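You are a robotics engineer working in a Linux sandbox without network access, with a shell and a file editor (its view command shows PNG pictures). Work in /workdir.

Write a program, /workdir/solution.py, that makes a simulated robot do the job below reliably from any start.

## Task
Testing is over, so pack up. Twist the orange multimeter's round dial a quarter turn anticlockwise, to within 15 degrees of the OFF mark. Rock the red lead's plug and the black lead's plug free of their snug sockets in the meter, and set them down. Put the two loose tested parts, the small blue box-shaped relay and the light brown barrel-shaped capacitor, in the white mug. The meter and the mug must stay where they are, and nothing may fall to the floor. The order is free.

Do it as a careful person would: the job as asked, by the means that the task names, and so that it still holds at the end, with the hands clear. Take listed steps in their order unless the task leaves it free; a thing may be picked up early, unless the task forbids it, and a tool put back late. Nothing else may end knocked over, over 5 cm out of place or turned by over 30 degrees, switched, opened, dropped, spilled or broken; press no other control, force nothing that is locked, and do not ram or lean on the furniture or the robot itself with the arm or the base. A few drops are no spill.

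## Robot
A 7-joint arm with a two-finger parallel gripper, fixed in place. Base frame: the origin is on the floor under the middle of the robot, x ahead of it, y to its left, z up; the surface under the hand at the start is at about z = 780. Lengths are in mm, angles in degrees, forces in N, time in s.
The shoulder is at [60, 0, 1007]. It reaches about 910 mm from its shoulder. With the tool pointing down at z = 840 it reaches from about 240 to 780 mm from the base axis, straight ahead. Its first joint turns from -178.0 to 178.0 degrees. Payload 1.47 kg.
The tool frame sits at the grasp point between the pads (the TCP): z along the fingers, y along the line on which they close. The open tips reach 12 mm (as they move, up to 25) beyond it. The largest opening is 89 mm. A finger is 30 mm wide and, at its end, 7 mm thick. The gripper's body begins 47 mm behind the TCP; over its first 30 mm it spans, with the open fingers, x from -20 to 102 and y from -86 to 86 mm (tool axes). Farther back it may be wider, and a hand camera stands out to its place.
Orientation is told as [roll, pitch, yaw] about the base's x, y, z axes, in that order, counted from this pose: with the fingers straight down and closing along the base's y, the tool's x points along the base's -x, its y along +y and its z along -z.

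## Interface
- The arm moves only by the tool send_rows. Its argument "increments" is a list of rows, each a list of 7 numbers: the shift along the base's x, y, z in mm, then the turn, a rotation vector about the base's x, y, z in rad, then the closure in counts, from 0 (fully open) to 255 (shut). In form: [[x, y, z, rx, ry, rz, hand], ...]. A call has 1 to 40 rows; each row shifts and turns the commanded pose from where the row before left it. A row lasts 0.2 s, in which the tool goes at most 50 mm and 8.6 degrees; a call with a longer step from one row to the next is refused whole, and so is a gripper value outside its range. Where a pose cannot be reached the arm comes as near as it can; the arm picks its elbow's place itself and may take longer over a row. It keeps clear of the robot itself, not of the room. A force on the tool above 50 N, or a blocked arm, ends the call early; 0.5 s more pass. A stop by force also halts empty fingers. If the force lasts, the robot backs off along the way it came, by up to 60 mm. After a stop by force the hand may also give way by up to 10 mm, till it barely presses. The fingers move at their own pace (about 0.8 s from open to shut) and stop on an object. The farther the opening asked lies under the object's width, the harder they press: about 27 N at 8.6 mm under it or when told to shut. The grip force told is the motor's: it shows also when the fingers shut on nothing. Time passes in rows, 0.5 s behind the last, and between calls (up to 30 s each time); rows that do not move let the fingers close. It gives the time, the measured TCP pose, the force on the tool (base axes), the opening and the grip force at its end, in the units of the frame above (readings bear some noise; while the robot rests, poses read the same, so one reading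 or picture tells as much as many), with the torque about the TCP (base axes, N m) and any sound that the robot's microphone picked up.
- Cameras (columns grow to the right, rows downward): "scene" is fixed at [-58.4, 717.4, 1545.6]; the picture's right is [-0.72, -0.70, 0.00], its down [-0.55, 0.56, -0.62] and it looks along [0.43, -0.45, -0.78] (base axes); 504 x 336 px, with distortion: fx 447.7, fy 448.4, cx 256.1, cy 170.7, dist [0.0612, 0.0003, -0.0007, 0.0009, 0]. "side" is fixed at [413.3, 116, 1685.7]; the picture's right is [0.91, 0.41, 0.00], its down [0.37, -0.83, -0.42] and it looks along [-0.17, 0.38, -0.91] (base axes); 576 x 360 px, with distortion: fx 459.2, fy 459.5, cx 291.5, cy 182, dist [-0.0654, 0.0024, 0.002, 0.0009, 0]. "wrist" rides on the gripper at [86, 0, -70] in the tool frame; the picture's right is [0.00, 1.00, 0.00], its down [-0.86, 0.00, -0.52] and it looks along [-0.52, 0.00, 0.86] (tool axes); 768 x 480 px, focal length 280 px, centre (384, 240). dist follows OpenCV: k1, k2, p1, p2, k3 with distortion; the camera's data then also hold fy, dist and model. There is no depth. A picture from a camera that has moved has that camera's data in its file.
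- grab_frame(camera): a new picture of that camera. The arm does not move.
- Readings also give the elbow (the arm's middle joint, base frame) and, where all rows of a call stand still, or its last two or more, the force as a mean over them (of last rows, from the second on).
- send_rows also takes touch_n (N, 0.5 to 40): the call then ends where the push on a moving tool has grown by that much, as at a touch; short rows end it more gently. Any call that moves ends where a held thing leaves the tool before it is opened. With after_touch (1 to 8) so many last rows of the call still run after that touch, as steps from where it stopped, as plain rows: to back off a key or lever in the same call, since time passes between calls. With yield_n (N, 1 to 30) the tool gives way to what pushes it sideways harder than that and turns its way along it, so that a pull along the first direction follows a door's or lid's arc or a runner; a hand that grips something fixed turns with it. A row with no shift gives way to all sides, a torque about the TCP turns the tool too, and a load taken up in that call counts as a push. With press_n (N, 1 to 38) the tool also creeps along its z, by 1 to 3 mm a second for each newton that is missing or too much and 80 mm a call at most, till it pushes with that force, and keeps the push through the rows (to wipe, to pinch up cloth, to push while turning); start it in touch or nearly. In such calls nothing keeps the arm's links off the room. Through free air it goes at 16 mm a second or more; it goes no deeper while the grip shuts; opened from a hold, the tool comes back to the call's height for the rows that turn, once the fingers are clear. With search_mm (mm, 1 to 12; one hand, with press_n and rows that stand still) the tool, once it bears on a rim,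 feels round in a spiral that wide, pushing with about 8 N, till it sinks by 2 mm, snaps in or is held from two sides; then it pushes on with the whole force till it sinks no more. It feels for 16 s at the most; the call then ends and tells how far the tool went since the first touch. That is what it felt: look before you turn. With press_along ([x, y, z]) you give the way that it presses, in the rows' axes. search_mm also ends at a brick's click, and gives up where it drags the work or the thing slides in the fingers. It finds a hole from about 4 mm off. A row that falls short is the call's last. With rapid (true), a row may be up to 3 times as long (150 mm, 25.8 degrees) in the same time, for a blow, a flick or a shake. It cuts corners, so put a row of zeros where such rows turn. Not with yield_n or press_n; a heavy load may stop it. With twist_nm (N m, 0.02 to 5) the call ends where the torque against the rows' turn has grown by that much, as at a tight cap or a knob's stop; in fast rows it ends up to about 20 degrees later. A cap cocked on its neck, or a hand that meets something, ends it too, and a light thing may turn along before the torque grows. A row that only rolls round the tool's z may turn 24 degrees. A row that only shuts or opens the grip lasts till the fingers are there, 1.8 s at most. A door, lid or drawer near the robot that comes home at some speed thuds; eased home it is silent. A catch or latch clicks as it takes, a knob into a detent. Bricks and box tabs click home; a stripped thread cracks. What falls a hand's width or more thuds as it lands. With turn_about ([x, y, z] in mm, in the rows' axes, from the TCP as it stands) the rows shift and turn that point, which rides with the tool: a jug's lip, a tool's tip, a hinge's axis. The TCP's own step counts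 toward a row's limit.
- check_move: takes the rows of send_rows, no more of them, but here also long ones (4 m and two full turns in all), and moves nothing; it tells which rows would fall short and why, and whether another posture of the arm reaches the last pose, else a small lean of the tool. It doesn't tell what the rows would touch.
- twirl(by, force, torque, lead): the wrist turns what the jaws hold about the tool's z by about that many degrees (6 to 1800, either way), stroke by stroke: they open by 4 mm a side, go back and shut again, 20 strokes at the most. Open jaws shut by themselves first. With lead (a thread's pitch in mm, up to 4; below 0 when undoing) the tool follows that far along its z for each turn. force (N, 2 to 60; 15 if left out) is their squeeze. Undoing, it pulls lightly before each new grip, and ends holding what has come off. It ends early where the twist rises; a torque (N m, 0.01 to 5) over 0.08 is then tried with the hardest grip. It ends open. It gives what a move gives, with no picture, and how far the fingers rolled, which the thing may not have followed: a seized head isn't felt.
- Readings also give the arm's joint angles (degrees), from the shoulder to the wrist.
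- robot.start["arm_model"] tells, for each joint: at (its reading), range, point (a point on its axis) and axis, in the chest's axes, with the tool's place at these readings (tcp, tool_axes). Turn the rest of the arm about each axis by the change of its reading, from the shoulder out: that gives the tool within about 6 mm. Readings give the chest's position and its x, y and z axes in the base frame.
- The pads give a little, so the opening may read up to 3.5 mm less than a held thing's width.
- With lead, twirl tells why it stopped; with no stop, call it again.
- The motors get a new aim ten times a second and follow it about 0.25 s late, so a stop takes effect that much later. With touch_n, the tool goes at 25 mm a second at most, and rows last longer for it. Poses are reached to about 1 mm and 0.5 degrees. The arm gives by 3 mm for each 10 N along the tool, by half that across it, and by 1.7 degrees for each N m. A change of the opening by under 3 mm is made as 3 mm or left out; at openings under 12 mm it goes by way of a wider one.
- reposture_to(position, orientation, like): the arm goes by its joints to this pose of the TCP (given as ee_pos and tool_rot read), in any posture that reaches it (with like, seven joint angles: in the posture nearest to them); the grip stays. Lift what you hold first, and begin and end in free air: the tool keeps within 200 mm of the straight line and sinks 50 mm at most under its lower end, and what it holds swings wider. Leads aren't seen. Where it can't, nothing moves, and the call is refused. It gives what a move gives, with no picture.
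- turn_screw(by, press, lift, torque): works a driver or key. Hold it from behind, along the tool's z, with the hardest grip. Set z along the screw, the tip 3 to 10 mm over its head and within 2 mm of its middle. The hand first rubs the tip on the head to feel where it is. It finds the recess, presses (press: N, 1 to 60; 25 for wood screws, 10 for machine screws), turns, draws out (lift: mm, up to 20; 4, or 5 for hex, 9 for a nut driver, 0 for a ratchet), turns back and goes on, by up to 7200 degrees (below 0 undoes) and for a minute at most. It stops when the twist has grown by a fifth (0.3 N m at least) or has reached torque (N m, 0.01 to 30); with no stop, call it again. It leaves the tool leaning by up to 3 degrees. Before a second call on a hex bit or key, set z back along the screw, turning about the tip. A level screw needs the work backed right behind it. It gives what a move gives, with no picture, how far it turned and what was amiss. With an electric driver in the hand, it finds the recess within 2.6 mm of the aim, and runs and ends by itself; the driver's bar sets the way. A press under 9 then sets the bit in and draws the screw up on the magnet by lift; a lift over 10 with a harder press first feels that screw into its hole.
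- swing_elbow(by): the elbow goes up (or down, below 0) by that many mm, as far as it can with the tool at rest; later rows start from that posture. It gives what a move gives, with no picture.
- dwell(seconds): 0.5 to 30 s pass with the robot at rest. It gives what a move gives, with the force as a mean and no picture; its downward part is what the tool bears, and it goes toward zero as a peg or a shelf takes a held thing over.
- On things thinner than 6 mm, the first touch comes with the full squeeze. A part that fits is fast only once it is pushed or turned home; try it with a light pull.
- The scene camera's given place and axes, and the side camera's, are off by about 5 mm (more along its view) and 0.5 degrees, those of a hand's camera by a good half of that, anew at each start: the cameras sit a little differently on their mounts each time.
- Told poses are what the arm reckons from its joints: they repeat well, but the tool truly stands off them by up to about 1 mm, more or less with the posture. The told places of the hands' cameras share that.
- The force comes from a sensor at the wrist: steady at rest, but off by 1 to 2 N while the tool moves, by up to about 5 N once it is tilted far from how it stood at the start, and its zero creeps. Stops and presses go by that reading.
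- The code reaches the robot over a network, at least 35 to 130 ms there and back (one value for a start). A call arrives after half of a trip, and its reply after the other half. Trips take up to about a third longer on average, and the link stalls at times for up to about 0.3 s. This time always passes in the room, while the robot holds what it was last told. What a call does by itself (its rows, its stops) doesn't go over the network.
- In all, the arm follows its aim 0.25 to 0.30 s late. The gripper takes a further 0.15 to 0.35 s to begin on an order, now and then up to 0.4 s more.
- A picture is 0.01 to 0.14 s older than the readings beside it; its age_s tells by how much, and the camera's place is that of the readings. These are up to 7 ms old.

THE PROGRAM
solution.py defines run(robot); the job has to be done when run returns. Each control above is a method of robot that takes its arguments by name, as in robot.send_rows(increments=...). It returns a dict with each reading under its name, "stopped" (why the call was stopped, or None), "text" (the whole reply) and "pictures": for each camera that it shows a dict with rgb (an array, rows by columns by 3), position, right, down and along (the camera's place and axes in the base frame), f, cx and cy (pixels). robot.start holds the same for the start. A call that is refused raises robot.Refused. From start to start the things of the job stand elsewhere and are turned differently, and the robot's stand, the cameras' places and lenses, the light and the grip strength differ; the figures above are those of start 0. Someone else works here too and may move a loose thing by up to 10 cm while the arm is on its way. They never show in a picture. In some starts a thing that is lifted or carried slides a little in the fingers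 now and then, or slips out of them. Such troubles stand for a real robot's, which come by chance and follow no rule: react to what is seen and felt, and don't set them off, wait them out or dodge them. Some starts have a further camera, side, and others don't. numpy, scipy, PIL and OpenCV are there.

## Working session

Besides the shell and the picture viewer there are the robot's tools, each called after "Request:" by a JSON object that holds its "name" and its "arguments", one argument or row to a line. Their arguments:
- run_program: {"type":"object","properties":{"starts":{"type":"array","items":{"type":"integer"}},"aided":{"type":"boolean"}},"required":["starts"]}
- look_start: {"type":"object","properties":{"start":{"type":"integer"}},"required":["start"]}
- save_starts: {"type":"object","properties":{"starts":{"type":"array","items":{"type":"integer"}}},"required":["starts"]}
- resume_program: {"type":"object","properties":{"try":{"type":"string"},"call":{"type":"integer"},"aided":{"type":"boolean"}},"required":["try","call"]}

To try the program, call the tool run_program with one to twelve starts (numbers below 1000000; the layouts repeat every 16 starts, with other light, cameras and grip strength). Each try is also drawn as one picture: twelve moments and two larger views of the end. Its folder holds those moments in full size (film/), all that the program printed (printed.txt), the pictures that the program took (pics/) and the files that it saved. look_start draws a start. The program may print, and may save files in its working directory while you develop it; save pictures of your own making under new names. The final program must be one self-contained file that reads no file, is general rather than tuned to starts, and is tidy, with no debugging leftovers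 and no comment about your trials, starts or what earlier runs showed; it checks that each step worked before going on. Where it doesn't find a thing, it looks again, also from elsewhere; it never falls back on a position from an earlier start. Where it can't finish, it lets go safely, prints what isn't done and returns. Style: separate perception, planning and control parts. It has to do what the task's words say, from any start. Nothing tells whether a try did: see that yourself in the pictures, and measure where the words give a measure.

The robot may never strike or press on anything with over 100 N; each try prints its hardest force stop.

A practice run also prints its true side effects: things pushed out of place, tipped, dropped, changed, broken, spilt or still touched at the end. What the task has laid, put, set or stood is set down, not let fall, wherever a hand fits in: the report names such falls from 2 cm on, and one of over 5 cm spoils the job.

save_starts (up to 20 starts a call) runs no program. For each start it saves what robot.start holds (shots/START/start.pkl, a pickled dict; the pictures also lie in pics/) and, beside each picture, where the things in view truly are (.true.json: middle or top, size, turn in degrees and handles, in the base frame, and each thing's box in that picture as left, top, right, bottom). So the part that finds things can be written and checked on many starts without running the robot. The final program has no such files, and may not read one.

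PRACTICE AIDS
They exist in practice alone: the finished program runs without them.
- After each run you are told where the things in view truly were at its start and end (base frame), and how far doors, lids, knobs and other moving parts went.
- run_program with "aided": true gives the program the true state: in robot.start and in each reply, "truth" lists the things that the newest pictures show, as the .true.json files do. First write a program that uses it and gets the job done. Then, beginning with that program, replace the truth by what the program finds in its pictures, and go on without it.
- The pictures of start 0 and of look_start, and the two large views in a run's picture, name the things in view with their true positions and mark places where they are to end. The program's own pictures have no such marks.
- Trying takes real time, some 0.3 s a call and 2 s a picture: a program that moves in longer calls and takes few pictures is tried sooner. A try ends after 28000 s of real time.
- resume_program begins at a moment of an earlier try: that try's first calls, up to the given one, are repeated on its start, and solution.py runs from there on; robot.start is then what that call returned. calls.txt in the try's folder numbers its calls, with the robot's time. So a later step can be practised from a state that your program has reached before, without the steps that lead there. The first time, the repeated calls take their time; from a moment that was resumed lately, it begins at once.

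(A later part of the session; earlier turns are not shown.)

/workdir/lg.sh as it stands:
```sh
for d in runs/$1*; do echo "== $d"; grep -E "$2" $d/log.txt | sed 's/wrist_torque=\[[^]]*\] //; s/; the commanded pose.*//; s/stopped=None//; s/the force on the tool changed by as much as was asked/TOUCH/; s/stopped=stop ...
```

```bash
cd /workdir && cat src/a_head.py src/a_model.py src/d_control.py src/c_planning.py
```

```text
"""Pack up a test bench: switch the multimeter off, unplug its leads, put two loose parts in the mug.

Lengths are in mm, angles in degrees, forces in N; places are in the robot's base frame.
"""
from copy import copy
from dataclasses import dataclass
from functools import cached_property, partial
from itertools import combinations, product

import cv2
import numpy as np
from scipy import ndimage
from scipy.optimize import least_squares
from scipy.spatial.transform import Rotation


class StepFailed(Exception):
    """A step could not be done; the message says why."""


# ======================================================================================
# Geometry
# ======================================================================================

UP = np.array([0.0, 0.0, 1.0])
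FINGERS_DOWN = np.diag([-1.0, 1.0, -1.0])


def unit(vector):
    vector = np.asarray(vector, float)
    return vector / np.linalg.norm(vector)


def level(angle):
    """The horizontal unit vector with this heading."""
    return np.array([np.cos(np.radians(angle)), np.sin(np.radians(angle)), 0.0])


def flat(vector):
    return np.asarray(vector, float) * [1, 1, 0]


def heading(vector):
    return float(np.degrees(np.arctan2(vector[1], vector[0])))


def wrap(angle, period=360.0):
    return (angle + period / 2) % period - period / 2


def from_rotvec(rotvec):
    return Rotation.from_rotvec(rotvec).as_matrix()


def to_rotvec(matrix):
    return Rotation.from_matrix(matrix).as_rotvec()


def turn(axis, angle):
    return from_rotvec(unit(axis) * np.radians(angle))


def tool_axes(pointing, camera_side):
    """Tool orientation with the fingers along `pointing` and the camera towards `camera_side`."""
    z = unit(pointing)
    x = unit(camera_side - z * (z @ camera_side))
    return np.column_stack([x, np.cross(z, x), z])


def lean_and_spin(rot):
    """A tool orientation as a spin about the vertical followed by a lean (a rotation vector)."""
    axis = np.cross(-UP, rot[:, 2])
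    sine = np.linalg.norm(axis)
    lean = axis * (np.arctan2(sine, -rot[2, 2]) / sine) if sine > 1e-9 else np.zeros(3)
    return lean, heading(-(from_rotvec(-lean) @ rot)[:, 0])


def last_joint(bearing, spin):
    """Roughly the wrist's last joint angle for a tool at this bearing from the arm's base."""
    return wrap(bearing - spin - 180)


def circle(count):
    angles = np.linspace(0, 2 * np.pi, count, endpoint=False)
    return np.column_stack([np.cos(angles), np.sin(angles), np.zeros(count)])


# ======================================================================================
# What the robot and the things are like
# ======================================================================================

FULL_OPENING = 88.9
WRIST_LENGTH = 247.0                        # from the wrist's bend to the TCP
CAMERA_PLACE = np.array([86.0, 0.0, -70.0])  # hand camera, in tool axes
CAMERA_SLANT = 31.1                         # between its line of sight and the fingers
CAMERA_AXES = turn([0, 1, 0], -CAMERA_SLANT) @ turn(UP, 90)
MOUNT_SPREAD = np.array([2.5, 2.5, 3.5, 0.005, 0.005, 0.005])  # its likely error, mm and rad
FINGER_EDGES = [                            # outline of an open finger, in tool axes
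    ((-10.0, 45.1, 11.5), (10.0, 45.1, 11.5)),
    ((-13.7, 44.5, 6.0), (-13.7, 44.5, -19.0)),
    ((15.0, 52.6, 10.0), (15.0, 52.6, 1.0)),
    ((15.0, 53.6, -6.0), (15.0, 53.6, -21.0)),
    ((15.0, 47.5, 11.0), (15.0, 50.5, 11.0)),
]
TIP_REACH = 25.0                            # of the nearly shut fingers, beyond the TCP
FINGER_WIDTH, FINGER_THICKNESS = 30.0, 8.0
HAND_POINTS = np.array([*product((-20, 40, 110), (-86, 0, 86), (-47, -90)),
                        *product((-15, 15), (-45, 45), (-36,)),
                        *product((-15, 15), (-24, 24), (TIP_REACH,))], float)
NOMINAL_BENCH_Z = 780.0

METER_TILT = 29.0                           # on its stand
DIAL_ABOVE_BENCH = 73.6
METER_CORNERS = np.array([[-50.0, -66.0, -130.0], [50.0, 146.0, 12.0]])  # with all that is under it
DISPLAY_CORNERS = [(-34.0, 71.1), (34.0, 71.1), (-34.0, 121.4), (34.0, 121.4)]
SOCKET_V, SOCKET_RADIUS = -43.9, 5.2
SPARE_SOCKETS_U = (-27.0, -9.0)
PLUGS_U = {"black": 9.0, "red": 27.0}
PLUG_LENGTH, PLUG_WIDTH = 22.0, 9.0
DISC_TOP, BAR_TOP, BAR_WIDTH = 5.0, 12.5, 9.0  # the dial is a disc with a bar across it
OFF_ANGLE = 135.0                           # of the OFF mark, anticlockwise from the face's right

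MUG_RADIUS, MUG_WALL, MUG_HEIGHT = 39.0, 4.0, 95.0


@dataclass(frozen=True)
class PartKind:
    name: str
    colour: str         # the Picture's mask that shows it
    stances: tuple      # its outline's corners for each way it can rest, long side along x
    grips: tuple        # (heading of the jaws' line from x, opening), best first
    width: float        # between the jaws


def box(size):
    return np.array([[x, y, z] for x in (-1, 1) for y in (-1, 1) for z in (-1, 1)]) * np.array(size) / 2


def barrel(radius, length):
    return np.vstack([radius * circle(24) + UP * end * length / 2 for end in (-1, 1)])


RELAY = PartKind("relay", "blue", (box([19, 15, 15]), box([15, 15, 19])), ((0, 29), (90, 31)), 19.0)
CAPACITOR = PartKind("capacitor", "tan", (barrel(9, 28)[:, ::-1], barrel(9, 28)), ((90, 30),), 18.0)


# ======================================================================================
# Control
# ======================================================================================

class Arm:
    """Moves the tool between absolute poses, and keeps track of the commanded pose."""

    def __init__(self, robot):
        self.robot = robot
        self.reading = robot.start
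        self.pos, self.rot = self.measured_pose()
        self.closure = self._closure(self.opening)
        self.base = np.array(robot.start["arm_model"]["point"][0]) + robot.start["chest position"]
        self.mount_error = np.zeros(6)

    @property
    def opening(self):
        return float(self.reading["opening"])

    def holds(self, width):
        return self.closure == 255 and 0.6 * width < self.opening < width + 9

    def measured_pose(self):
        turned = Rotation.from_euler("xyz", self.reading["tool_rot"], degrees=True).as_matrix()
        return np.array(self.reading["ee_pos"], float), turned @ FINGERS_DOWN

    def look(self, camera="wrist"):
        """A new picture; the hand camera's is placed by the tool, so that both agree."""
        data = dict(self.robot.grab_frame(camera=camera)["pictures"][camera])
        if camera != "wrist":
            return Picture(data)
        pos, rot = self.measured_pose()
        data["position"] = pos + rot @ CAMERA_PLACE
        return Picture(data, self.mount_error)

    @staticmethod
    def _closure(opening):
        return int(round(np.clip(255 * (1 - opening / FULL_OPENING), 0, 255)))

    def _rows(self, poses):
        rows, pos, rot = [], self.pos, self.rot
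        for next_pos, next_rot in poses:
            step = np.r_[next_pos - pos, to_rotvec(next_rot @ rot.T)]
            rows.append([float(value) for value in step] + [self.closure])
            pos, rot = next_pos, next_rot
        return rows

    def _path(self, pos, rot, step, step_turn=8.0):
        """Poses along a straight line, spinning the way round that the last joint allows."""
        lean0, spin0 = lean_and_spin(self.rot)
        lean1, spin1 = lean_and_spin(rot)
        bearing0, bearing1 = heading(self.pos - self.base), heading(pos - self.base)
        joint = self.reading["joint angles"][6]
        joint0 = joint + wrap(last_joint(bearing0, spin0) - joint)
        spin = wrap(spin1 - spin0)
        if abs(joint0 + wrap(bearing1 - bearing0) - spin) > 180 and abs(spin) > 30:
            spin -= 360 * np.sign(spin)
        swing = np.hypot(spin, np.degrees(np.linalg.norm(lean1 - lean0)))
        count = int(max(np.linalg.norm(pos - self.pos) / step, 1.05 * swing / step_turn)) + 1
        return [(self.pos + (pos - self.pos) * s,
                 from_rotvec(lean0 + (lean1 - lean0) * s) @ turn(UP, spin0 + spin * s) @ FINGERS_DOWN)
                for s in np.arange(1, count + 1) / count]

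    def follow(self, poses, **guards):
        """Runs through the poses; True if the last one was reached without a stop."""
        for first in range(0, len(poses), 40):
            part = poses[first:first + 40]
            self.reading = self.robot.send_rows(increments=self._rows(part), **guards)
            if self.reading["stopped"] or "out of reach" in self.reading["text"]:
                self.pos, self.rot = self.measured_pose()
                return False
            self.pos, self.rot = part[-1]
        return True

    def move(self, pos, rot=None, step=45.0, **guards):
        rot = self.rot if rot is None else rot
        return self.follow(self._path(np.asarray(pos, float), rot, step), **guards)

    def feel_to(self, pos, force=4.0, step=4.0):
        """A slow move that ends at a touch; returns how far short of the place the tool is."""
        self.move(pos, step=step, touch_n=force)
        return float(np.linalg.norm(self.measured_pose()[0] - pos))

    def travel(self, pos, rot=None, opening=None):
        """A move through free air that ends with the elbow up."""
        if opening is not None:
            self.closure = self._closure(opening)
        for _ in range(3):
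            self.pos, self.rot = self.measured_pose()
            arrived = self.move(pos, rot)
            if self.reading["stopped"]:
                raise StepFailed(f"the arm was stopped on its way ({self.reading['stopped']})")
            self._raise_elbow()
            if arrived and np.linalg.norm(self.measured_pose()[0] - pos) < 1.5:
                return
        if not arrived:
            raise StepFailed("a place is out of the arm's reach")

    def _raise_elbow(self):
        sideways = level(heading(self.pos - WRIST_LENGTH * self.rot[:, 2] - self.base) + 90)
        if abs((self.reading["elbow"] - self.base) @ sideways) > 70:
            self.reading = self.robot.swing_elbow(by=250)

    def back_off(self, distance):
        """Draws the fingers straight back, slowly at first."""
        start, back = self.pos, -self.rot[:, 2]
        self.follow([(start + back * gone, self.rot) for gone in (2, 6, 12, *np.linspace(22, distance, 4))])

    def grip(self, opening):
        """Opens or shuts the fingers in place."""
        self.closure = self._closure(opening)
        self.follow([(self.pos, self.rot)])


# ======================================================================================
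# Planning
# ======================================================================================

@dataclass
class Site:
    """What is known of the bench, and where the hand may go on it."""
    base: np.ndarray
    meter: Meter = None
    mug: np.ndarray = None          # the middle of its foot
    wall_side: np.ndarray = None    # level direction from the mug to the wall
    wall_point: np.ndarray = None

    @property
    def bench_z(self):
        return self.meter.bench_z if self.meter else NOMINAL_BENCH_Z

    def at_height(self, place, height):
        return flat(place) + (self.bench_z + height) * UP

    def clearance(self, points):
        """The least gap between the points and the meter, the mug or the wall."""
        gaps = [np.inf]
        if self.meter:
            local = (points - self.meter.origin) @ self.meter.axes
            gaps.append(np.maximum(METER_CORNERS[0] - local, local - METER_CORNERS[1]).max(axis=1).min())
        if self.mug is not None:
            beside = np.linalg.norm(flat(points - self.mug), axis=1) - MUG_RADIUS
            gaps.append(np.maximum(beside, points[:, 2] - self.mug[2] - MUG_HEIGHT).min())
        if self.wall_point is not None:
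            gaps.append(((self.wall_point - points) @ self.wall_side).min())
        return min(gaps)

    def allows(self, pos, rot):
        """Whether the hand is clear at this pose, and the arm can take it."""
        wrist = np.linalg.norm(flat(pos - WRIST_LENGTH * rot[:, 2] - self.base))
        joint = last_joint(heading(pos - self.base), lean_and_spin(rot)[1])
        return 190 < wrist < 690 and abs(joint) < 165 and self.clearance(pos + HAND_POINTS @ rot.T) > 8


def looking(target, direction, distance, camera_side):
    """The tool pose at which the hand camera looks along the direction at the target."""
    sight = tool_axes(direction, camera_side)
    rot = turn(sight[:, 1], CAMERA_SLANT) @ sight
    return target - distance * sight[:, 2] - rot @ CAMERA_PLACE, rot


def sweep_views(site, bearing):
    """High views all round the arm, beginning at this bearing."""
    for offset in (0, -35, 35, -70, 70):
        outward = level(bearing + offset)
        yield site.at_height(site.base + 380 * outward, 330), tool_axes(-UP, turn(UP, 110) @ outward)


# ---------------------------------------------------------------------------- the meter

def meter_overview(meter):
    return meter.origin + 260 * meter.n - 60 * meter.back, tool_axes(-meter.n, -meter.u)


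def meter_check_view(meter):
    return meter.at([0, 15, 100]), tool_axes(-meter.n, meter.v)


def meter_close_views(meter):
    return [looking(meter.at([0, 35, 0]), -meter.n, 200, -meter.u),
            (meter.at([25, 25, 100]), tool_axes(-meter.n, -meter.u)),
            meter_check_view(meter),
            (meter.at([-15, 20, 110]), tool_axes(-meter.n, meter.u + meter.v))]


def dial_twist(meter, angle):
    """Poses from a grip on the dial's bar to just short of the stop at OFF."""
    pos = meter.at([0, 0, DISC_TOP + 3 + TIP_REACH])
    rot = tool_axes(-meter.n, meter.direction(angle))
    twist = wrap(OFF_ANGLE - 2 - angle)
    return [(pos, turn(meter.n, step) @ rot) for step in np.linspace(0, twist, int(abs(twist) / 4) + 2)]


def plug_approach(meter, socket_u):
    """Places that bring the fingers down beside the plug, and under its lead to the plug's sides."""
    grip = meter.at([socket_u - 6, SOCKET_V, 6.5 + TIP_REACH])
    beside = grip - 24 * meter.u
    return [beside + 60 * meter.n, beside, grip], tool_axes(-meter.n, -meter.u)


def plug_rocking(meter, socket_u, pos, rot):
    """Poses that rock the held plug to and fro about the socket's mouth while easing it out."""
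    mouth = meter.at([socket_u, SOCKET_V, 0])
    swings = np.outer([2.5, 3.5, 4.0, 4.0], [0.7, 1, 0.7, 0, -0.7, -1, -0.7, 0]).ravel()
    pulls = 7.0 * np.linspace(0, 1, len(swings)) ** 2
    return [(mouth + turn(meter.u, swing) @ (pos - mouth) + pull * meter.n, turn(meter.u, swing) @ rot)
            for swing, pull in zip(swings, pulls)]


def plug_rest(meter, colour, picture):
    """Bare bench in front of the meter: to the left for black and the right for red, so no leads cross."""
    wanted = flat(meter.origin + {"black": 0, "red": 58}[colour] * meter.u - 92 * meter.back) + meter.bench_z * UP
    spots = [wanted + across * meter.u - out * meter.back for across in (-15, 0, 15) for out in (0, 15, 30)]
    patch = np.vstack([radius * circle(16) for radius in (8, 16, 24)])
    return min(spots, key=lambda spot: np.linalg.norm(spot - wanted) / 60
               + picture.sample(picture.log_light, spot + patch).mean())


def plug_set_down(meter, spot):
    """The pose at which the held plug's foot should meet the bench at the spot."""
    rot = tool_axes(turn(meter.u, 20) @ -UP, -meter.u)
    return spot + 1.5 * UP - rot @ [-6, 0, TIP_REACH + 6], rot


# ---------------------------------------------------------------------------- the parts

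def survey_views(site, near):
    """Pairs of high views of the bench: round the place first, then farther to each side."""
    inward = unit(flat(site.base - near))
    across = np.cross(UP, inward)
    for ahead, aside in ((0, 0), (70, 130), (70, -130), (-120, 0)):
        pair = []
        for side in (-1, 1):
            target = site.at_height(near + ahead * inward + (aside + 60 * side) * across, 0)
            poses = [looking(target, -UP, 360, turn(UP, angle) @ -inward) for angle in (0, 45, -45, 90, -90)]
            pair += [pose for pose in poses if site.allows(*pose)][:1]
        yield pair


def part_views(site, place, rot):
    """A slanting view of the place and a steep one, with the least spin from `rot`."""
    for angle in sorted(range(-180, 180, 20), key=abs):
        spun = tool_axes(-UP, turn(UP, angle) @ flat(rot[:, 0]))
        views = [(place + 85 * UP - back * spun[:, 0], spun) for back in (-15, 65)]
        if all(site.allows(*view) for view in views):
            return views
    return []


def part_grasps(site, part, obstacles):
    """(place, orientation, opening) of grasps from above; those with room for the fingers come first."""
    tips = part.middle - 3.2 * UP
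    options = []
    for (rank, (grip, opening)), side, shift in product(enumerate(part.kind.grips), (90, -90), (0, -4, 4, -8, 8)):
        reach = np.array([FINGER_WIDTH / 2, opening / 2 + FINGER_THICKNESS])
        rot = tool_axes(-UP, level(part.yaw + grip + side))
        pos = tips + TIP_REACH * UP + shift * rot[:, 0]
        if site.allows(pos, rot):
            gaps = np.linalg.norm(np.maximum(np.abs((obstacles - pos) @ rot[:, :2]) - reach, 0), axis=1)
            spin = 1 + rot[:, 0] @ site.wall_side
            cost = 12 - gaps.min(initial=12) + 2 * rank + 0.25 * abs(shift) + 0.1 * spin
            options.append((cost, pos, rot, opening))
    return [option[1:] for option in sorted(options, key=lambda option: option[0])]


def mug_view(site, foot):
    """Looking down into the mug, with all of the hand on the side away from the wall."""
    return looking(foot + MUG_HEIGHT * UP, -UP - 0.25 * site.wall_side, 150, site.wall_side)


def mug_release(site):
    """As deep in the mug as the fingers' linkage goes, with the hand's wide side along the wall."""
    pos = site.mug + (MUG_HEIGHT - 21) * UP
    bearing = heading(pos - site.base)
    rots = [tool_axes(-UP, turn(UP, angle) @ -site.wall_side) for angle in (0, 10, -10, 20, -20)]
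    return pos, min(rots, key=lambda rot: max(abs(last_joint(bearing, lean_and_spin(rot)[1])), 165))


def carry_route(site, pos, rot):
    """From a grasp to above the mug: low, in from the bench's edge, and up only beside the mug."""
    release, final = mug_release(site)
    lifted = site.at_height(pos, 68)
    inward = flat(site.meter.origin - pos)
    inward = lifted + unit(inward) * np.clip(np.linalg.norm(inward) - 200, 0, 80)
    beside = site.at_height(release - 80 * site.wall_side, 68)
    rise = (MUG_HEIGHT + 45 - 68) * UP
    route = [(lifted, rot), (inward, rot), (inward, final), (beside, final)]
    passed = np.linspace(inward, beside, 8)[:, None] + HAND_POINTS @ final.T
    if min(site.clearance(passed.reshape(-1, 3)), site.clearance(inward + 125 * circle(12) + 47 * UP)) < 8:
        route = [(lifted, rot), (lifted + 110 * UP, rot), (lifted + 110 * UP, final), (beside + 110 * UP, final)]
    return route + [(beside + rise, final), (site.at_height(release, 68) + rise, final)]
```

```bash
cd /workdir && cat src/b_perception.py
```

```text
# ======================================================================================
# Perception: pictures
# ======================================================================================

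class Picture:
    """One camera picture, with the means to go between pixels and places."""

    def __init__(self, data, mount_error=None):
        self.rgb = np.asarray(data["rgb"], np.float32)
        self.told_position = np.array(data["position"], float)
        self.told_axes = np.column_stack([data["right"], data["down"], data["along"]])
        self.focal = np.array([data["f"], data.get("fy", data["f"])], float)
        self.centre = np.array([data["cx"], data["cy"]], float) - 0.5
        self.dist = np.array(data.get("dist", np.zeros(5)), float)
        self.correct(np.zeros(6) if mount_error is None else mount_error)

    def correct(self, mount_error):
        """Applies a shift and a turn of the camera, both in its own axes."""
        self.position = self.told_position + self.told_axes @ mount_error[:3]
        self.axes = self.told_axes @ from_rotvec(mount_error[3:])

    def project(self, points):
        local = (np.asarray(points, float) - self.position) @ self.axes
        plane = np.clip(local[..., :2] / np.maximum(local[..., 2:], 1.0), -2.0, 2.0)
        if self.dist.any():
            k1, k2, p1, p2, k3 = self.dist
            x, y = plane[..., 0], plane[..., 1]
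            r2 = x * x + y * y
            gain = 1 + r2 * (k1 + r2 * (k2 + r2 * k3))
            plane = np.stack([x * gain + 2 * p1 * x * y + p2 * (r2 + 2 * x * x),
                              y * gain + 2 * p2 * x * y + p1 * (r2 + 2 * y * y)], -1)
        return plane * self.focal + self.centre

    def ray(self, pixel):
        plane = ((np.asarray(pixel, float) - self.centre) / self.focal).reshape(1, 1, 2)
        plane = cv2.undistortPoints(plane, np.eye(3), self.dist).ravel()
        return unit(self.axes @ np.r_[plane, 1.0])

    def place(self, pixel, height):
        """Where the pixel's ray comes down to this height; None if it doesn't."""
        ray = self.ray(pixel)
        if ray[2] > -0.1:
            return None
        return self.position + ray * (height - self.position[2]) / ray[2]

    def pixels_per_mm(self, point):
        return self.focal[0] / max((point - self.position) @ self.axes[:, 2], 1.0)

    def shows(self, points, margin=0.0):
        pixels = self.project(points)
        size = np.array(self.rgb.shape[1::-1])
        return np.all((pixels >= margin) & (pixels <= size - 1 - margin), axis=-1)

    def sample(self, channel, points):
        """The channel's values where the points are seen, 0 outside the picture."""
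        pixels = self.project(points)
        return ndimage.map_coordinates(channel, [pixels[..., 1], pixels[..., 0]], order=1)

    @cached_property
    def smooth(self):
        return np.moveaxis(cv2.GaussianBlur(self.rgb, (0, 0), 0.7), -1, 0)

    @cached_property
    def light(self):
        return self.smooth.mean(axis=0)

    @cached_property
    def log_light(self):
        return np.log(self.light + 10)

    @cached_property
    def orange(self):
        r, g, b = self.smooth
        return np.clip(np.minimum(r - g, g - b) / (r + 20) / 0.12, 0, 1)

    @cached_property
    def red(self):
        r, g, _ = self.smooth
        return np.clip((r - g) / (r + 20), 0, 1)

    @cached_property
    def warmth(self):
        r, g, b = self.smooth
        return (r - g) / (r + g + 40) + 0.35 * (r - b) / (r + b + 40)

    @cached_property
    def tan(self):
        """Above 1 where it is warmer than its surroundings, which leaves out the colour cast."""
        coded = np.clip(128 + 500 * self.warmth, 0, 255).astype(np.uint8)
        return (coded - cv2.medianBlur(coded, 101).astype(np.float32)) / 18 * (self.light > 35)

    @cached_property
    def blue(self):
        """Above 1 where it is deep blue."""
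        r, g, b = self.smooth
        return (b - r) / (b + 30) / 0.42 * (g > r)


def grid(xs, ys, z=0.0):
    """Points on a level grid, as rows (along y) by columns (along x) by 3."""
    x, y = np.meshgrid(xs, ys)
    return np.stack([x, y, np.full(x.shape, z)], -1)


def blobs(mask, least_area):
    """The pixels (column, row) of each connected patch of the mask, largest first."""
    count, labels, stats, _ = cv2.connectedComponentsWithStats(mask.astype(np.uint8))
    large = [i for i in range(1, count) if stats[i, cv2.CC_STAT_AREA] >= least_area]
    large.sort(key=lambda i: -stats[i, cv2.CC_STAT_AREA])
    return [np.argwhere(labels == i)[:, ::-1].astype(float) for i in large]


# ======================================================================================
# Perception: the hand camera's mount
# ======================================================================================

class FingerOutline:
    """The open fingers' edges in the hand camera, which tell how that camera really sits."""

    def __init__(self, pictures):
        self.picture = copy(pictures[0])
        self.picture.told_position, self.picture.told_axes = CAMERA_PLACE, CAMERA_AXES
        slopes = [(cv2.Sobel(p.log_light, -1, 1, 0), cv2.Sobel(p.log_light, -1, 0, 1)) for p in pictures]
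        edges = [np.linspace(*np.multiply(edge, [1, side, 1]), 8) for edge in FINGER_EDGES for side in (1, -1)]
        self.points = np.array(edges)
        self.picture.correct(np.zeros(6))
        ends = self.picture.project(self.points[:, [0, -1]])
        self.across = np.array([unit((end - begin)[::-1] * [1, -1]) for begin, end in ends])
        self.strength = [sum(np.sqrt(np.abs(dx * x + dy * y)) for dx, dy in slopes) for x, y in self.across]

        shifts = np.stack(np.meshgrid(*[np.arange(-10, 10.1, 0.5)] * 3), -1).reshape(-1, 3)
        scores = sum(self.picture.sample(strength, points[::2] - (shifts @ self.picture.axes.T)[:, None]).sum(axis=1)
                     for strength, points in zip(self.strength, self.points))
        self.rough_error = np.r_[shifts[scores.argmax()], 0, 0, 0]
        self.seen = np.zeros(len(edges))
        self.seen = self.misses(self.rough_error) + self._offsets()

    def _offsets(self):
        """How far, in pixels, each edge lies from where it is expected now."""
        steps, offsets = np.arange(-2.5, 2.6, 0.25), []
        for strength, points, across in zip(self.strength, self.points, self.across):
            pixels = self.picture.project(points) + steps[:, None, None] * across
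            profile = ndimage.map_coordinates(strength, [pixels[..., 1], pixels[..., 0]], order=1).mean(axis=1)
            weight = np.clip(profile - 0.85 * profile.max(), 0, None)
            offsets.append(np.average(steps, weights=weight))
        return np.array(offsets)

    def misses(self, mount_error):
        self.picture.correct(mount_error)
        return np.sum(self.picture.project(self.points).mean(axis=1) * self.across, axis=1) - self.seen


# ======================================================================================
# Perception: the meter
# ======================================================================================

@dataclass
class Meter:
    """The meter's face: origin at the dial's axis; u to the right, v up the face, n out of it."""
    origin: np.ndarray
    axes: np.ndarray

    u = property(lambda self: self.axes[:, 0])
    v = property(lambda self: self.axes[:, 1])
    n = property(lambda self: self.axes[:, 2])
    back = property(lambda self: np.cross(UP, self.u))
    bench_z = property(lambda self: self.origin[2] - DIAL_ABOVE_BENCH)

    def at(self, local):
        return self.origin + np.asarray(local, float) @ self.axes.T

    def direction(self, angle):
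        """The direction in the face at this angle anticlockwise from u."""
        return self.axes @ level(angle)

    def moved(self, change):
        return Meter(self.origin + change[:3], from_rotvec(change[3:]) @ self.axes)


def _face_score(picture, origins, axes):
    """How well an orange rim round a dark face with a light display fits at each origin."""
    def mean(channel, local):
        return picture.sample(channel, origins[:, None] + local.reshape(-1, 3) @ axes.T).mean(axis=1)

    rim = np.vstack([grid([-44, 44], np.linspace(-50, 130, 10)).reshape(-1, 3),
                     grid(np.linspace(-30, 30, 5), [-60, 140]).reshape(-1, 3)])
    inside = grid([-32, 32], np.linspace(-30, 124, 8))
    display = mean(picture.light, grid([-30, 0, 30], [75, 117]))
    face = mean(picture.light, grid([-28, -10, 10, 28], [-24, 38]))
    contrast = np.clip((display - face) / (display + face + 10) / 0.2, -1, 1)
    return mean(picture.orange, rim) - mean(picture.orange, inside) + 0.4 * contrast


def spot_meter(picture, bench_z):
    """The meter's rough pose and its score; (None, 0) if it isn't in the picture."""
    def best_near(centre, yaws, reach, step):
        shifts = grid(*[np.arange(-reach, reach + 1, step)] * 2).reshape(-1, 3)
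        found = []
        for yaw in yaws:
            axes = turn(UP, yaw) @ turn([1, 0, 0], METER_TILT)
            scores = _face_score(picture, centre + shifts - 40 * axes[:, 1], axes)
            found.append((scores.max(), yaw, centre + shifts[scores.argmax()], axes))
        return max(found, key=lambda item: item[0])

    best = (None, 0.0)
    mask = cv2.morphologyEx((picture.orange > 0.7).astype(np.uint8), cv2.MORPH_CLOSE, np.ones((7, 7)))
    for pixels in blobs(mask, 100)[:4]:
        centre = picture.place(pixels.mean(axis=0), bench_z + DIAL_ABOVE_BENCH + 19)
        if centre is None:
            continue
        _, yaw, centre, _ = best_near(centre, np.arange(0, 360, 6), 72, 6)
        score, _, centre, axes = best_near(centre, yaw + np.arange(-6, 7, 1.5), 8, 1)
        if score > max(best[1], 0.85):
            best = (Meter(centre - 40 * axes[:, 1], axes), score)
    return best


def _landmark_patterns(step):
    """Each landmark of the face: its place, the channel that shows it, and how it looks."""
    offsets = grid(*[np.arange(-6.5, 6.6, step)] * 2)[..., :2]
    disc = np.linalg.norm(offsets, axis=-1) < SOCKET_RADIUS
    patterns = [(np.array([u, SOCKET_V, 0.7]), "red", disc) for u in SPARE_SOCKETS_U]
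    for u, v in DISPLAY_CORNERS:
        inward = offsets * np.sign(np.mean(DISPLAY_CORNERS, axis=0) - (u, v))
        soft = np.clip(inward / step + 0.5, 0, 1).prod(axis=-1)
        patterns.append((np.array([u, v, 0.0]), "light", soft[5:-5, 5:-5]))
    return [(place, channel, cv2.GaussianBlur(look.astype(np.float32), (0, 0), 0.6 / step))
            for place, channel, look in patterns]


def _peak(scores):
    """Column and row of the highest score, between the samples; None at the border."""
    row, col = np.unravel_index(scores.argmax(), scores.shape)
    if not (0 < row < scores.shape[0] - 1 and 0 < col < scores.shape[1] - 1):
        return None
    lines = (scores[row, col - 1:col + 2], scores[row - 1:row + 2, col])
    return np.array([col, row]) + [0.5 * (a - c) / min(a - 2 * b + c, -1e-9) for a, b, c in lines]


def find_landmarks(picture, meter, reach, step=0.5):
    """Sightings (picture, place on the face, pixel) of the landmarks, near where they are expected."""
    sightings = []
    for place, channel, look in _landmark_patterns(step):
        margin = int(reach / step)
        span = (np.arange(look.shape[0] + 2 * margin) - margin - look.shape[0] // 2) * step
        patch = picture.sample(getattr(picture, channel), meter.at(place + grid(span, span)))
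        scores = cv2.matchTemplate(patch, look, cv2.TM_CCOEFF_NORMED)
        peak = _peak(scores)
        if peak is None or scores.max() < 0.8:
            continue
        seen = meter.at(place + np.r_[(peak - margin) * step, 0.0])
        if picture.shows(seen, margin=6):
            sightings.append((picture, place, picture.project(seen)))
    return sightings


def fit_meter(sightings, guess, mount_error, outline=None, trust=(15.0, 0.1)):
    """Fits the meter's pose to the sightings; with the fingers' outline, the camera's mount too.

    `trust` is how far the guess may be off in height (mm) and tilt (rad).
    Returns the meter, the mount error and the number of sightings that agree.
    """
    def misses(x):
        meter = guess.moved(x[:6])
        for picture in {sighting[0] for sighting in sightings}:
            picture.correct(x[6:] if outline else mount_error)
        return np.array([picture.project(meter.at(place)) - pixel for picture, place, pixel in sightings])

    def residuals(x):
        spread = np.r_[50, 50, trust[0], trust[1], trust[1], 0.5, MOUNT_SPREAD][:len(x)]
        return np.r_[misses(x).ravel() / 1.0, outline.misses(x[6:]) / 0.2 if outline else [], x / spread]

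    start = np.r_[np.zeros(6), mount_error] if outline else np.zeros(6)
    x = least_squares(residuals, start, loss="soft_l1", f_scale=1.5, x_scale="jac").x
    agreeing = int(np.sum(np.linalg.norm(misses(x), axis=1) < 2.5))
    return guess.moved(x[:6]), (x[6:] if outline else mount_error), agreeing


def locate_meter(picture, guess, mount_error, trust=(15.0, 0.1)):
    """The meter's exact pose and its sightings in one close picture; (None, []) if it isn't there."""
    meter = guess
    for reach in (8, 3):
        sightings = find_landmarks(picture, meter, reach)
        if len(sightings) < 4:
            return None, []
        meter, _, agreeing = fit_meter(sightings, guess, mount_error, trust=trust)
    return (meter, sightings) if agreeing >= 4 else (None, [])


def read_dial(picture, meter):
    """The angle of the white stripe on the dial's bar, anticlockwise from u; None if unclear."""
    r, g, b = picture.smooth
    pale = r + g - b  # leaves out the bluish glints on the bar's edges

    def stripe(angle, side):
        local = grid(np.linspace(9, 18, 10), [side], BAR_TOP)[0] @ turn(UP, angle).T
        return picture.sample(pale, meter.at(local)).mean()

    angles = np.arange(-30.0, 166.0, 2.0)
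    centre, left, right = (np.array([stripe(a, side) for a in angles]) for side in (0, 2.8, -2.8))
    contrast = centre - (left + right) / 2
    near = np.abs(angles - angles[contrast.argmax()]) < 15
    if contrast.max() < max(15, 1.5 * contrast[~near].max()):
        return None
    return float(np.average(angles, weights=np.clip(contrast - 0.4 * contrast.max(), 0, None) * near))


def plug_is_seated(picture, meter, socket_u):
    """Seen from the display's side, a seated plug hides a piece of the orange rim."""
    body = meter.at([[socket_u, SOCKET_V, height] for height in np.linspace(6, PLUG_LENGTH, 17)])
    eye, local = (picture.position - meter.origin) @ meter.axes, (body - meter.origin) @ meter.axes
    behind = eye + (local - eye) * (eye[2] / (eye[2] - local[:, 2:]))
    before_rim = (behind[:, 1] < -56) & (behind[:, 1] > -62)
    return picture.sample(picture.orange, body[before_rim]).mean() < 0.5
```

```bash
cd /workdir && cat src/b_things.py; cat dev/hook.py
```

```text
# ======================================================================================
# Perception: the loose parts
# ======================================================================================

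@dataclass
class Part:
    kind: PartKind
    middle: np.ndarray
    yaw: float = 0.0
    stance: int = 0

    @property
    def corners(self):
        return self.middle + self.kind.stances[self.stance] @ turn(UP, self.yaw).T

    @property
    def height(self):
        return float(np.ptp(self.kind.stances[self.stance][:, 2]))


def _values(channel, pixels):
    return channel[pixels[:, 1].astype(int), pixels[:, 0].astype(int)]


def _hull_area(pixels):
    return cv2.contourArea(cv2.convexHull(pixels.astype(np.float32)))


def _patch_score(picture, kind, pixels, place):
    """From 0 to 1: how much the patch is like the part in size and shape, and stands alone."""
    def length(points):
        return max(cv2.minAreaRect(points.astype(np.float32))[1])

    outlines = [picture.project(Part(kind, place, yaw).corners) for yaw in (0, 45, 90, 135)]
    area = max(_hull_area(pixels), len(pixels))
    size = area / np.mean([_hull_area(outline) for outline in outlines])
    stretch = max(length(pixels) / max(map(length, outlines)) / 1.2, 1.0)
    score = min(size / 0.7, 1.0, 1.4 / size) ** 2 * min(len(pixels) / area / 0.6, 1.0) / stretch ** 3

    around = place + 30 * circle(32)
    if kind.colour == "blue":
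        return score * (1 - np.mean(picture.sample(picture.blue, around) > 1)) ** 3
    warmth = _values(picture.warmth, pixels)
    contrast = np.percentile(warmth, 70) - np.percentile(picture.sample(picture.warmth, around), 85)
    return score * np.clip(contrast / 0.05, 0, 1) * np.mean(warmth < 0.25) ** 3


def spot_parts(picture, kind, height):
    """(score, place, pixels) of each patch that may be the part lying at about this height, best first."""
    colour = getattr(picture, kind.colour)
    mask = (colour > 1).astype(np.uint8)
    for operation, size in ((cv2.MORPH_CLOSE, 3), (cv2.MORPH_OPEN, 3), (cv2.MORPH_CLOSE, 5)):
        mask = cv2.morphologyEx(mask, operation, np.ones((size, size)))
    found = []
    for pixels in blobs(mask, 20):
        place = picture.place(pixels.mean(axis=0), height)
        strength = _values(colour, pixels)
        core = pixels[strength >= 0.45 * np.percentile(strength, 75)]
        if place is not None:
            found.append((_patch_score(picture, kind, core, place), place, core))
    return sorted((item for item in found if item[0] > 0.35), key=lambda item: -item[0])


def cross_sightings(pictures, kind, bench_z):
    """Places near the bench where the rays to likely patches in two pictures meet, best first."""
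    rays = [(picture.position, unit(place - picture.position), score)
            for picture in pictures for score, place, _ in spot_parts(picture, kind, bench_z + 15)]
    found = []
    for (eye1, ray1, score1), (eye2, ray2, score2) in combinations(rays, 2):
        if np.linalg.norm(eye1 - eye2) < 40:
            continue
        far1, far2 = np.linalg.lstsq(np.column_stack([ray1, -ray2]), eye2 - eye1, rcond=None)[0]
        point1, point2 = eye1 + far1 * ray1, eye2 + far2 * ray2
        place, gap = (point1 + point2) / 2, np.linalg.norm(point1 - point2)
        if gap < 8 and -8 < place[2] - bench_z < 50:
            found.append((score1 * score2 - gap / 40, place))
    places = []
    for _, place in sorted(found, key=lambda item: -item[0]):
        if all(np.linalg.norm(place - other) > 25 for other in places):
            places.append(place)
    return places


def patch_near(picture, kind, place, reach):
    """The likely patch nearest to the place as (its place, its pixels); None if none is within reach."""
    near = [(spot, pixels) for _, spot, pixels in spot_parts(picture, kind, place[2])
            if np.linalg.norm(spot - place) < reach]
    return min(near, key=lambda item: np.linalg.norm(item[0] - place), default=None)


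def light_things_round(picture, part):
    """Places round the part that are much lighter than its ground, in a picture from above."""
    places = part.middle + grid(*[np.arange(-50, 51, 2.0)] * 2, 12.0).reshape(-1, 3)
    away = np.linalg.norm((places - part.middle)[:, :2], axis=1)
    light = picture.sample(picture.log_light, places)
    ground = np.median(light[(away > 15) & (away < 22)])
    return places[(away > 17) & (light > ground + 1.0)]


def fit_part(kind, views, guess, height_trust=30.0):
    """Fits the part's outline to its patches, given as (picture, pixels); also gives the misfit in mm."""
    ways = circle(24)[:, :2].T
    extents = [(pixels @ ways).max(axis=0) for _, pixels in views]

    def residuals(x, stance):
        corners = Part(kind, x[:3], x[3], stance).corners
        gaps = [((picture.project(corners) @ ways).max(axis=0) + x[4] - extent) / picture.pixels_per_mm(guess)
                for (picture, _), extent in zip(views, extents)]
        return np.r_[np.concatenate(gaps), (x[2] - guess[2]) / height_trust, 2 * x[4]]

    fits = [(least_squares(residuals, np.r_[guess, yaw, 0.0], args=(stance,), loss="soft_l1", f_scale=0.5), stance)
            for stance in range(len(kind.stances)) for yaw in (0.0, 45.0, 90.0, 135.0)]
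    fit, stance = min(fits, key=lambda item: item[0].cost * (1 + item[1]))
    return Part(kind, fit.x[:3], wrap(fit.x[3], 180), stance), float(np.sqrt(np.mean(fit.fun ** 2)))


# ======================================================================================
# Perception: the mug and the wall beside it
# ======================================================================================

def _mug_score(picture, feet):
    """How well a light mug, darker inside and on dark ground, fits at each foot point; up to 1."""
    towards = (picture.position - feet) * [1, 1, 0]
    towards /= np.linalg.norm(towards, axis=1, keepdims=True) + 1e-6
    frames = np.stack([towards, np.cross(UP, towards), np.broadcast_to(UP, towards.shape)], axis=1)

    def light(radius, height, angles):
        local = np.array([radius * level(angle) + height * UP for angle in angles])
        return picture.sample(picture.log_light, feet[:, None] + local @ frames)

    def lighter(first, second, full):
        return np.clip((first - second) / full, -1, 1).mean(axis=1)

    front, all_round = np.arange(-60, 61, 20), np.arange(0, 360, 30)
    body = np.array([light(MUG_RADIUS, height, front) for height in (12, 35, 58, 80)])
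    hollow = light(0.6 * MUG_RADIUS, MUG_HEIGHT, all_round)
    stands_out = lighter(body[0], light(MUG_RADIUS + 12, 0, front), 0.8)
    is_hollow = lighter(body.mean(axis=(0, 2))[:, None], hollow, 0.4)
    has_rim = lighter(light(MUG_RADIUS - MUG_WALL / 2, MUG_HEIGHT, all_round), hollow, 0.3)
    blotchy = np.abs(np.diff(body, axis=0)).mean(axis=(0, 2)) + np.abs(np.diff(body, axis=2)).mean(axis=(0, 2))
    in_view = picture.shows(feet + MUG_HEIGHT * UP, 15) & picture.shows(feet, 15)
    return ((stands_out + is_hollow + has_rim) / 3 - blotchy) * in_view


def spot_mug(picture, near, reach):
    """The middle of the mug's foot, searched for round a place on the bench, and its score."""
    for span, step in ((reach, reach / 56), (10, 2)):
        feet = near + grid(*[np.arange(-span, span + 1, step)] * 2).reshape(-1, 3)
        scores = _mug_score(picture, feet)
        near = feet[scores.argmax()]
    return near, float(scores.max())


def locate_mug(picture, guess):
    """The exact middle of the mug's foot, from its rim in a close picture; None if it isn't there."""
    ways, radii = circle(48), MUG_RADIUS - MUG_WALL / 2 + np.array([-3.5, 0.0, 3.5])

    def ridge(feet):
        points = (feet + MUG_HEIGHT * UP)[:, None, None] + radii[:, None, None] * ways
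        inside, rim, outside = np.moveaxis(picture.sample(picture.log_light, points), 1, 0)
        return np.clip(rim - inside, -0.15, 0.15) + np.clip(rim - outside, -0.15, 0.15)

    for span, step in ((16, 1.0), (1.5, 0.25)):
        feet = guess + grid(*[np.arange(-span, span + step / 2, step)] * 2).reshape(-1, 3)
        scores = ridge(feet).mean(axis=1) / 0.3
        guess = feet[scores.argmax()]
    return guess if scores.max() > 0.65 else None


def find_wall(picture, foot):
    """The score and the direction of a light wall that rises from the dark bench near the mug."""
    along = np.r_[np.arange(-200, -49, 10), np.arange(50, 201, 10)]
    distances = np.arange(45.0, 150.0, 3.0)
    best = (0.0, None, None)
    for angle in np.arange(0, 360, 3):
        outward = level(angle)
        lines = foot + grid(along, distances)[..., [1, 0, 2]] @ turn(UP, angle).T
        wall = np.minimum(*(picture.sample(picture.log_light, lines + height * UP) for height in (20, 70)))
        ground = picture.sample(picture.log_light, lines - 8 * outward)
        scores = (np.clip(wall - ground, 0, 1) * picture.shows(lines - 8 * outward, 2)).mean(axis=1)
        if scores.max() > best[0] and (picture.position - foot) @ outward < distances[scores.argmax()]:
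            best = (float(scores.max()), outward, foot + distances[scores.argmax()] * outward)
    return best


def area_in_mug(picture, foot, kind):
    """How many square mm of the mug's dim floor show the part's colour."""
    floor = grid(*[np.arange(-33, 34.0)] * 2, 16.0)
    within = np.linalg.norm(floor[..., :2], axis=-1) < MUG_RADIUS - 1.5 * MUG_WALL
    r, g, b = (np.log(cv2.GaussianBlur(picture.sample(c, foot + floor), (0, 0), 1.5) + 4) for c in picture.smooth)
    tint = (b - r) / 0.35 if kind.colour == "blue" else (r - g + 0.35 * (r - b)) / 0.12
    return int(np.sum(tint[within] > np.median(tint[within]) + 1))


import pickle as _pickle
_REC = []
_look = Arm.look
def _rec_look(self, camera="wrist"):
    p = _look(self, camera)
    import inspect
    _REC.append(dict(camera=camera, position=p.told_position, me=self.mount_error.copy(), pose=self.measured_pose(),
                     by=[f.function for f in inspect.stack(0)[1:6]], meter=_JOB[0].site.meter and (_JOB[0].site.meter.origin, _JOB[0].site.meter.axes), mug=_JOB[0].site.mug))
    _pickle.dump(_REC, open("rec.pkl", "wb"))
    return p
Arm.look = _rec_look
_JOB = []
_init = Job.__init__
def _rec_init(self, robot):
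    _JOB[:] = [self]; _REC.clear(); _init(self, robot)
Job.__init__ = _rec_init


def log(*items):
    def short(item):
        if isinstance(item, dict):
            return " ".join(f"{k}={item[k]}" for k in ("t", "ee_pos", "force", "wrist_torque", "opening", "stopped"))
        if isinstance(item, (list, np.ndarray, float, np.floating)):
            return np.round(item, 2).tolist()
        return item
    print(*map(short, items), file=open('log.txt', 'a'))
```

```bash
cd /workdir && sh lg.sh 013 'lost|failed|hover|^part|^now|dial [0-9-]|^mug' 130
```

```text
== runs/013_start105
dial 44.28 [376.92, 679.3, 853.22] [-1.82, -1.88, 2.58, -0.0, -0.01, -0.0]
dial 134.53 [377.71, 678.65, 853.17] [-1.82, -1.88, 2.58, -0.0, -0.01, -0.0]
mug [513.64, 457.86, 779.31] 0.84 0.64 [1.0, -0.05, 0.0] [573.56, 454.72, 779.31] [510.39, 459.86, 779.31]
part [150.59, 410.95, 788.51] -83.73 0 0.65
now [150.24, 410.47, 788.51] -87.28
now [150.37, 410.9, 788.51] -86.94
now [151.56, 411.0, 788.51] -80.97
hover [4.32, -0.0, 0.0] 0.8
part [178.22, 485.47, 803.74] -0.9 0 0.84
now [178.51, 485.43, 803.74] 1.79
hover [4.64, -0.0, 0.0] 0.76
== runs/013_start106
dial 44.68 [226.17, 729.63, 853.31] [0.23, 2.53, 2.65, 0.0, -0.0, -0.0]
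dial 134.47 [226.34, 729.1, 853.25] [0.23, 2.53, 2.65, 0.0, -0.0, -0.0]
mug [364.78, 508.09, 779.55] 0.81 0.64 [1.0, -0.05, 0.0] [424.69, 504.95, 779.55] [359.53, 510.84, 779.55]
part [63.6, 461.47, 788.86] -25.46 0 0.5
now [63.39, 460.6, 788.86] -29.35
hover [4.64, -0.0, 0.0] 0.62
part [30.23, 535.21, 804.8] -0.26 0 0.84
now [30.27, 535.2, 804.8] 2.81
hover [4.64, -0.0, 0.0] 0.76
== runs/013_start107
dial 44.32 [324.87, 730.48, 853.25] [1.78, -3.35, -3.84, -0.0, -0.0, 0.0]
dial 134.08 [324.02, 731.9, 853.17] [1.78, -3.35, -3.84, -0.0, -0.0, 0.0]
mug [462.29, 510.61, 779.42] 0.82 0.63 [0.99, -0.1, 0.0] [521.96, 504.34, 779.42] [458.79, 511.61, 779.42]
part [129.71, 459.1, 789.73] 77.26 0 0.54
now [130.3, 459.1, 789.73] 79.18
hover [4.64, -2.0, 0.0] 0.73
part [128.88, 535.76, 804.26] -0.12 0 0.59
now [129.24, 535.82, 804.26] 2.26
hover [2.32, -0.0, 0.0] 0.72
== runs/013_start108
dial 45.07 [226.42, 628.63, 852.51] [-2.17, 2.11, 3.28, -0.01, 0.0, -0.0]
dial 134.49 [225.59, 629.95, 852.43] [-2.17, 2.11, 3.28, -0.01, 0.0, -0.0]
mug [364.5, 408.69, 778.83] 0.8 0.64 [1.0, -0.05, 0.0] [424.42, 405.55, 778.83] [359.75, 409.19, 778.83]
part [-4.12, 357.79, 788.15] 85.92 0 0.52
now [-3.8, 357.76, 788.15] 87.22
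hover [4.32, 2.0, 0.0] 0.7
part [29.96, 434.55, 803.37] -0.45 0 0.89
now [31.03, 434.62, 803.37] 2.42
hover [2.32, -0.0, 0.0] 0.69
== runs/013_start109
dial 44.66 [376.46, 729.26, 853.09] [3.02, -1.15, 2.99, -0.0, -0.0, -0.0]
dial 134.6 [376.79, 728.0, 853.03] [3.02, -1.15, 2.99, -0.0, -0.0, -0.0]
mug [515.24, 509.04, 779.27] 0.82 0.65 [0.99, -0.1, 0.0] [571.93, 503.09, 779.27] [509.99, 510.29, 779.27]
part [235.14, 455.51, 789.35] -0.11 0 0.41
now [234.83, 455.96, 789.35] -0.84
hover [2.32, -0.0, 0.0] 0.78
part [180.09, 535.44, 804.44] -0.2 0 0.82
now [180.2, 535.2, 804.44] 1.63
hover [2.32, -0.0, 0.0] 0.73
== runs/013_start110
dial 44.94 [326.47, 629.14, 852.73] [-1.18, -2.52, 2.07, 0.0, -0.0, -0.01]
dial 134.83 [326.34, 628.38, 852.65] [-1.18, -2.52, 2.07, 0.0, -0.0, -0.01]
mug [461.34, 407.0, 778.96] 0.87 0.67 [1.0, -0.05, 0.0] [521.26, 403.86, 778.96] [459.59, 409.75, 778.96]
part [229.66, 359.57, 788.66] 86.97 0 0.32
now [229.32, 359.04, 788.66] 88.27
hover [4.64, -0.0, 0.0] 0.85
part [130.41, 435.03, 804.75] 0.73 0 1.31
now [129.87, 434.3, 804.75] -1.07
hover [4.64, -0.0, 0.0] 0.78
== runs/013_start111
dial 44.78 [326.66, 678.9, 852.86] [2.72, 1.01, 7.2, -0.0, -0.0, 0.0]
dial 134.74 [326.06, 678.3, 852.75] [2.72, 1.01, 7.2, -0.0, -0.0, 0.0]
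mug [466.0, 456.37, 778.94] 0.84 0.66 [1.0, -0.05, 0.0] [525.92, 453.23, 778.94] [459.25, 460.12, 778.94]
part [212.92, 410.87, 787.57] -0.1 0 0.34
now [213.22, 410.91, 787.57] 0.84
hover [4.64, -0.0, 0.0] 0.74
part [129.59, 484.39, 804.22] -0.27 0 0.93
now [130.47, 484.23, 804.22] 1.61
hover [4.64, -0.0, 0.0] 0.75
== runs/013_start112
dial 44.49 [425.98, 628.85, 853.02] [-0.85, 0.63, 0.9, -0.01, 0.0, 0.0]
dial 134.39 [425.44, 628.91, 852.92] [-0.85, 0.63, 0.9, -0.01, 0.0, 0.0]
mug [565.17, 407.62, 779.25] 0.82 0.67 [1.0, -0.05, 0.0] [625.08, 404.48, 779.25] [559.17, 410.12, 779.25]
part [275.81, 359.1, 789.44] -80.19 0 0.44
now [274.96, 358.72, 789.44] -82.84
hover [4.64, -0.0, 0.0] 0.75
part [229.82, 435.29, 805.35] 0.18 0 0.79
now [229.47, 435.05, 805.35] 1.76
hover [4.64, -0.0, 0.0] 0.7
== runs/013_start113
dial 44.69 [276.13, 728.9, 853.49] [0.37, 1.97, -6.47, 0.0, 0.0, -0.0]
dial 134.18 [276.23, 728.02, 853.41] [0.37, 1.97, -6.47, 0.0, 0.0, -0.0]
mug [416.08, 507.73, 779.61] 0.8 0.64 [1.0, -0.05, 0.0] [476.0, 504.59, 779.61] [409.33, 510.23, 779.61]
part [36.6, 456.32, 786.9] 14.12 0 0.6
now [37.38, 455.71, 787.11] 13.9
hover [4.64, -0.0, 0.0] 0.72
part [79.81, 535.19, 805.02] -0.49 0 0.86
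now [79.99, 534.9, 805.02] 1.79
hover [4.64, -0.0, 0.0] 0.68
== runs/013_start114
dial 44.46 [377.95, 728.94, 853.03] [0.11, 1.34, 1.46, -0.0, -0.0, -0.01]
dial 134.91 [377.55, 728.65, 852.97] [0.11, 1.34, 1.46, -0.0, -0.0, -0.01]
mug [514.75, 509.58, 779.39] 0.82 0.66 [0.99, -0.1, 0.0] [577.4, 503.0, 779.39] [510.75, 509.58, 779.39]
part [235.97, 459.45, 789.14] -11.78 0 0.41
now [236.1, 460.06, 789.14] -14.79
hover [2.32, -0.0, 0.0] 0.77
part [181.15, 535.09, 803.39] -0.42 0 0.68
now [181.1, 534.91, 803.39] 1.98
hover [2.32, -0.0, 0.0] 0.73
== runs/013_start115
dial 44.45 [640.85, 249.77, 853.33] [2.35, -3.28, 1.78, 0.0, -0.0, -0.0]
dial 134.87 [640.83, 249.48, 853.25] [2.35, -3.28, 1.78, 0.0, -0.0, -0.0]
mug [582.96, -1.79, 779.71] 0.84 0.66 [0.67, -0.74, 0.0] [623.11, -46.37, 779.71] [580.21, 0.21, 779.71]
part [220.33, 291.75, 789.36] -30.15 0 0.58
now [219.99, 292.1, 789.36] -27.35
hover [2.32, -2.32, 0.0] 0.81
part [364.89, 251.33, 804.36] -45.1 0 0.84
now [364.53, 251.33, 804.36] -43.01
hover [2.32, -2.32, 0.0] 0.76
== runs/013_start116
dial 44.48 [275.67, 728.48, 851.42] [-1.24, -1.63, 2.47, -0.01, -0.0, -0.0]
dial 133.77 [274.82, 727.2, 851.35] [-1.24, -1.63, 2.47, -0.01, -0.0, -0.0]
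mug [411.76, 507.12, 777.6] 0.83 0.64 [1.0, -0.05, 0.0] [468.68, 504.14, 777.6] [408.76, 509.62, 777.6]
part [106.25, 459.93, 788.92] -67.1 0 0.46
now [104.35, 458.83, 788.92] -67.81
now [106.41, 459.7, 788.92] -67.34
now [104.99, 459.69, 788.92] 19.77
hover [2.32, -0.0, 0.0] 0.76
part [79.48, 534.22, 803.6] -0.84 0 1.07
now [79.71, 534.28, 803.6] 2.94
hover [4.64, -0.0, 0.0] 0.75
```

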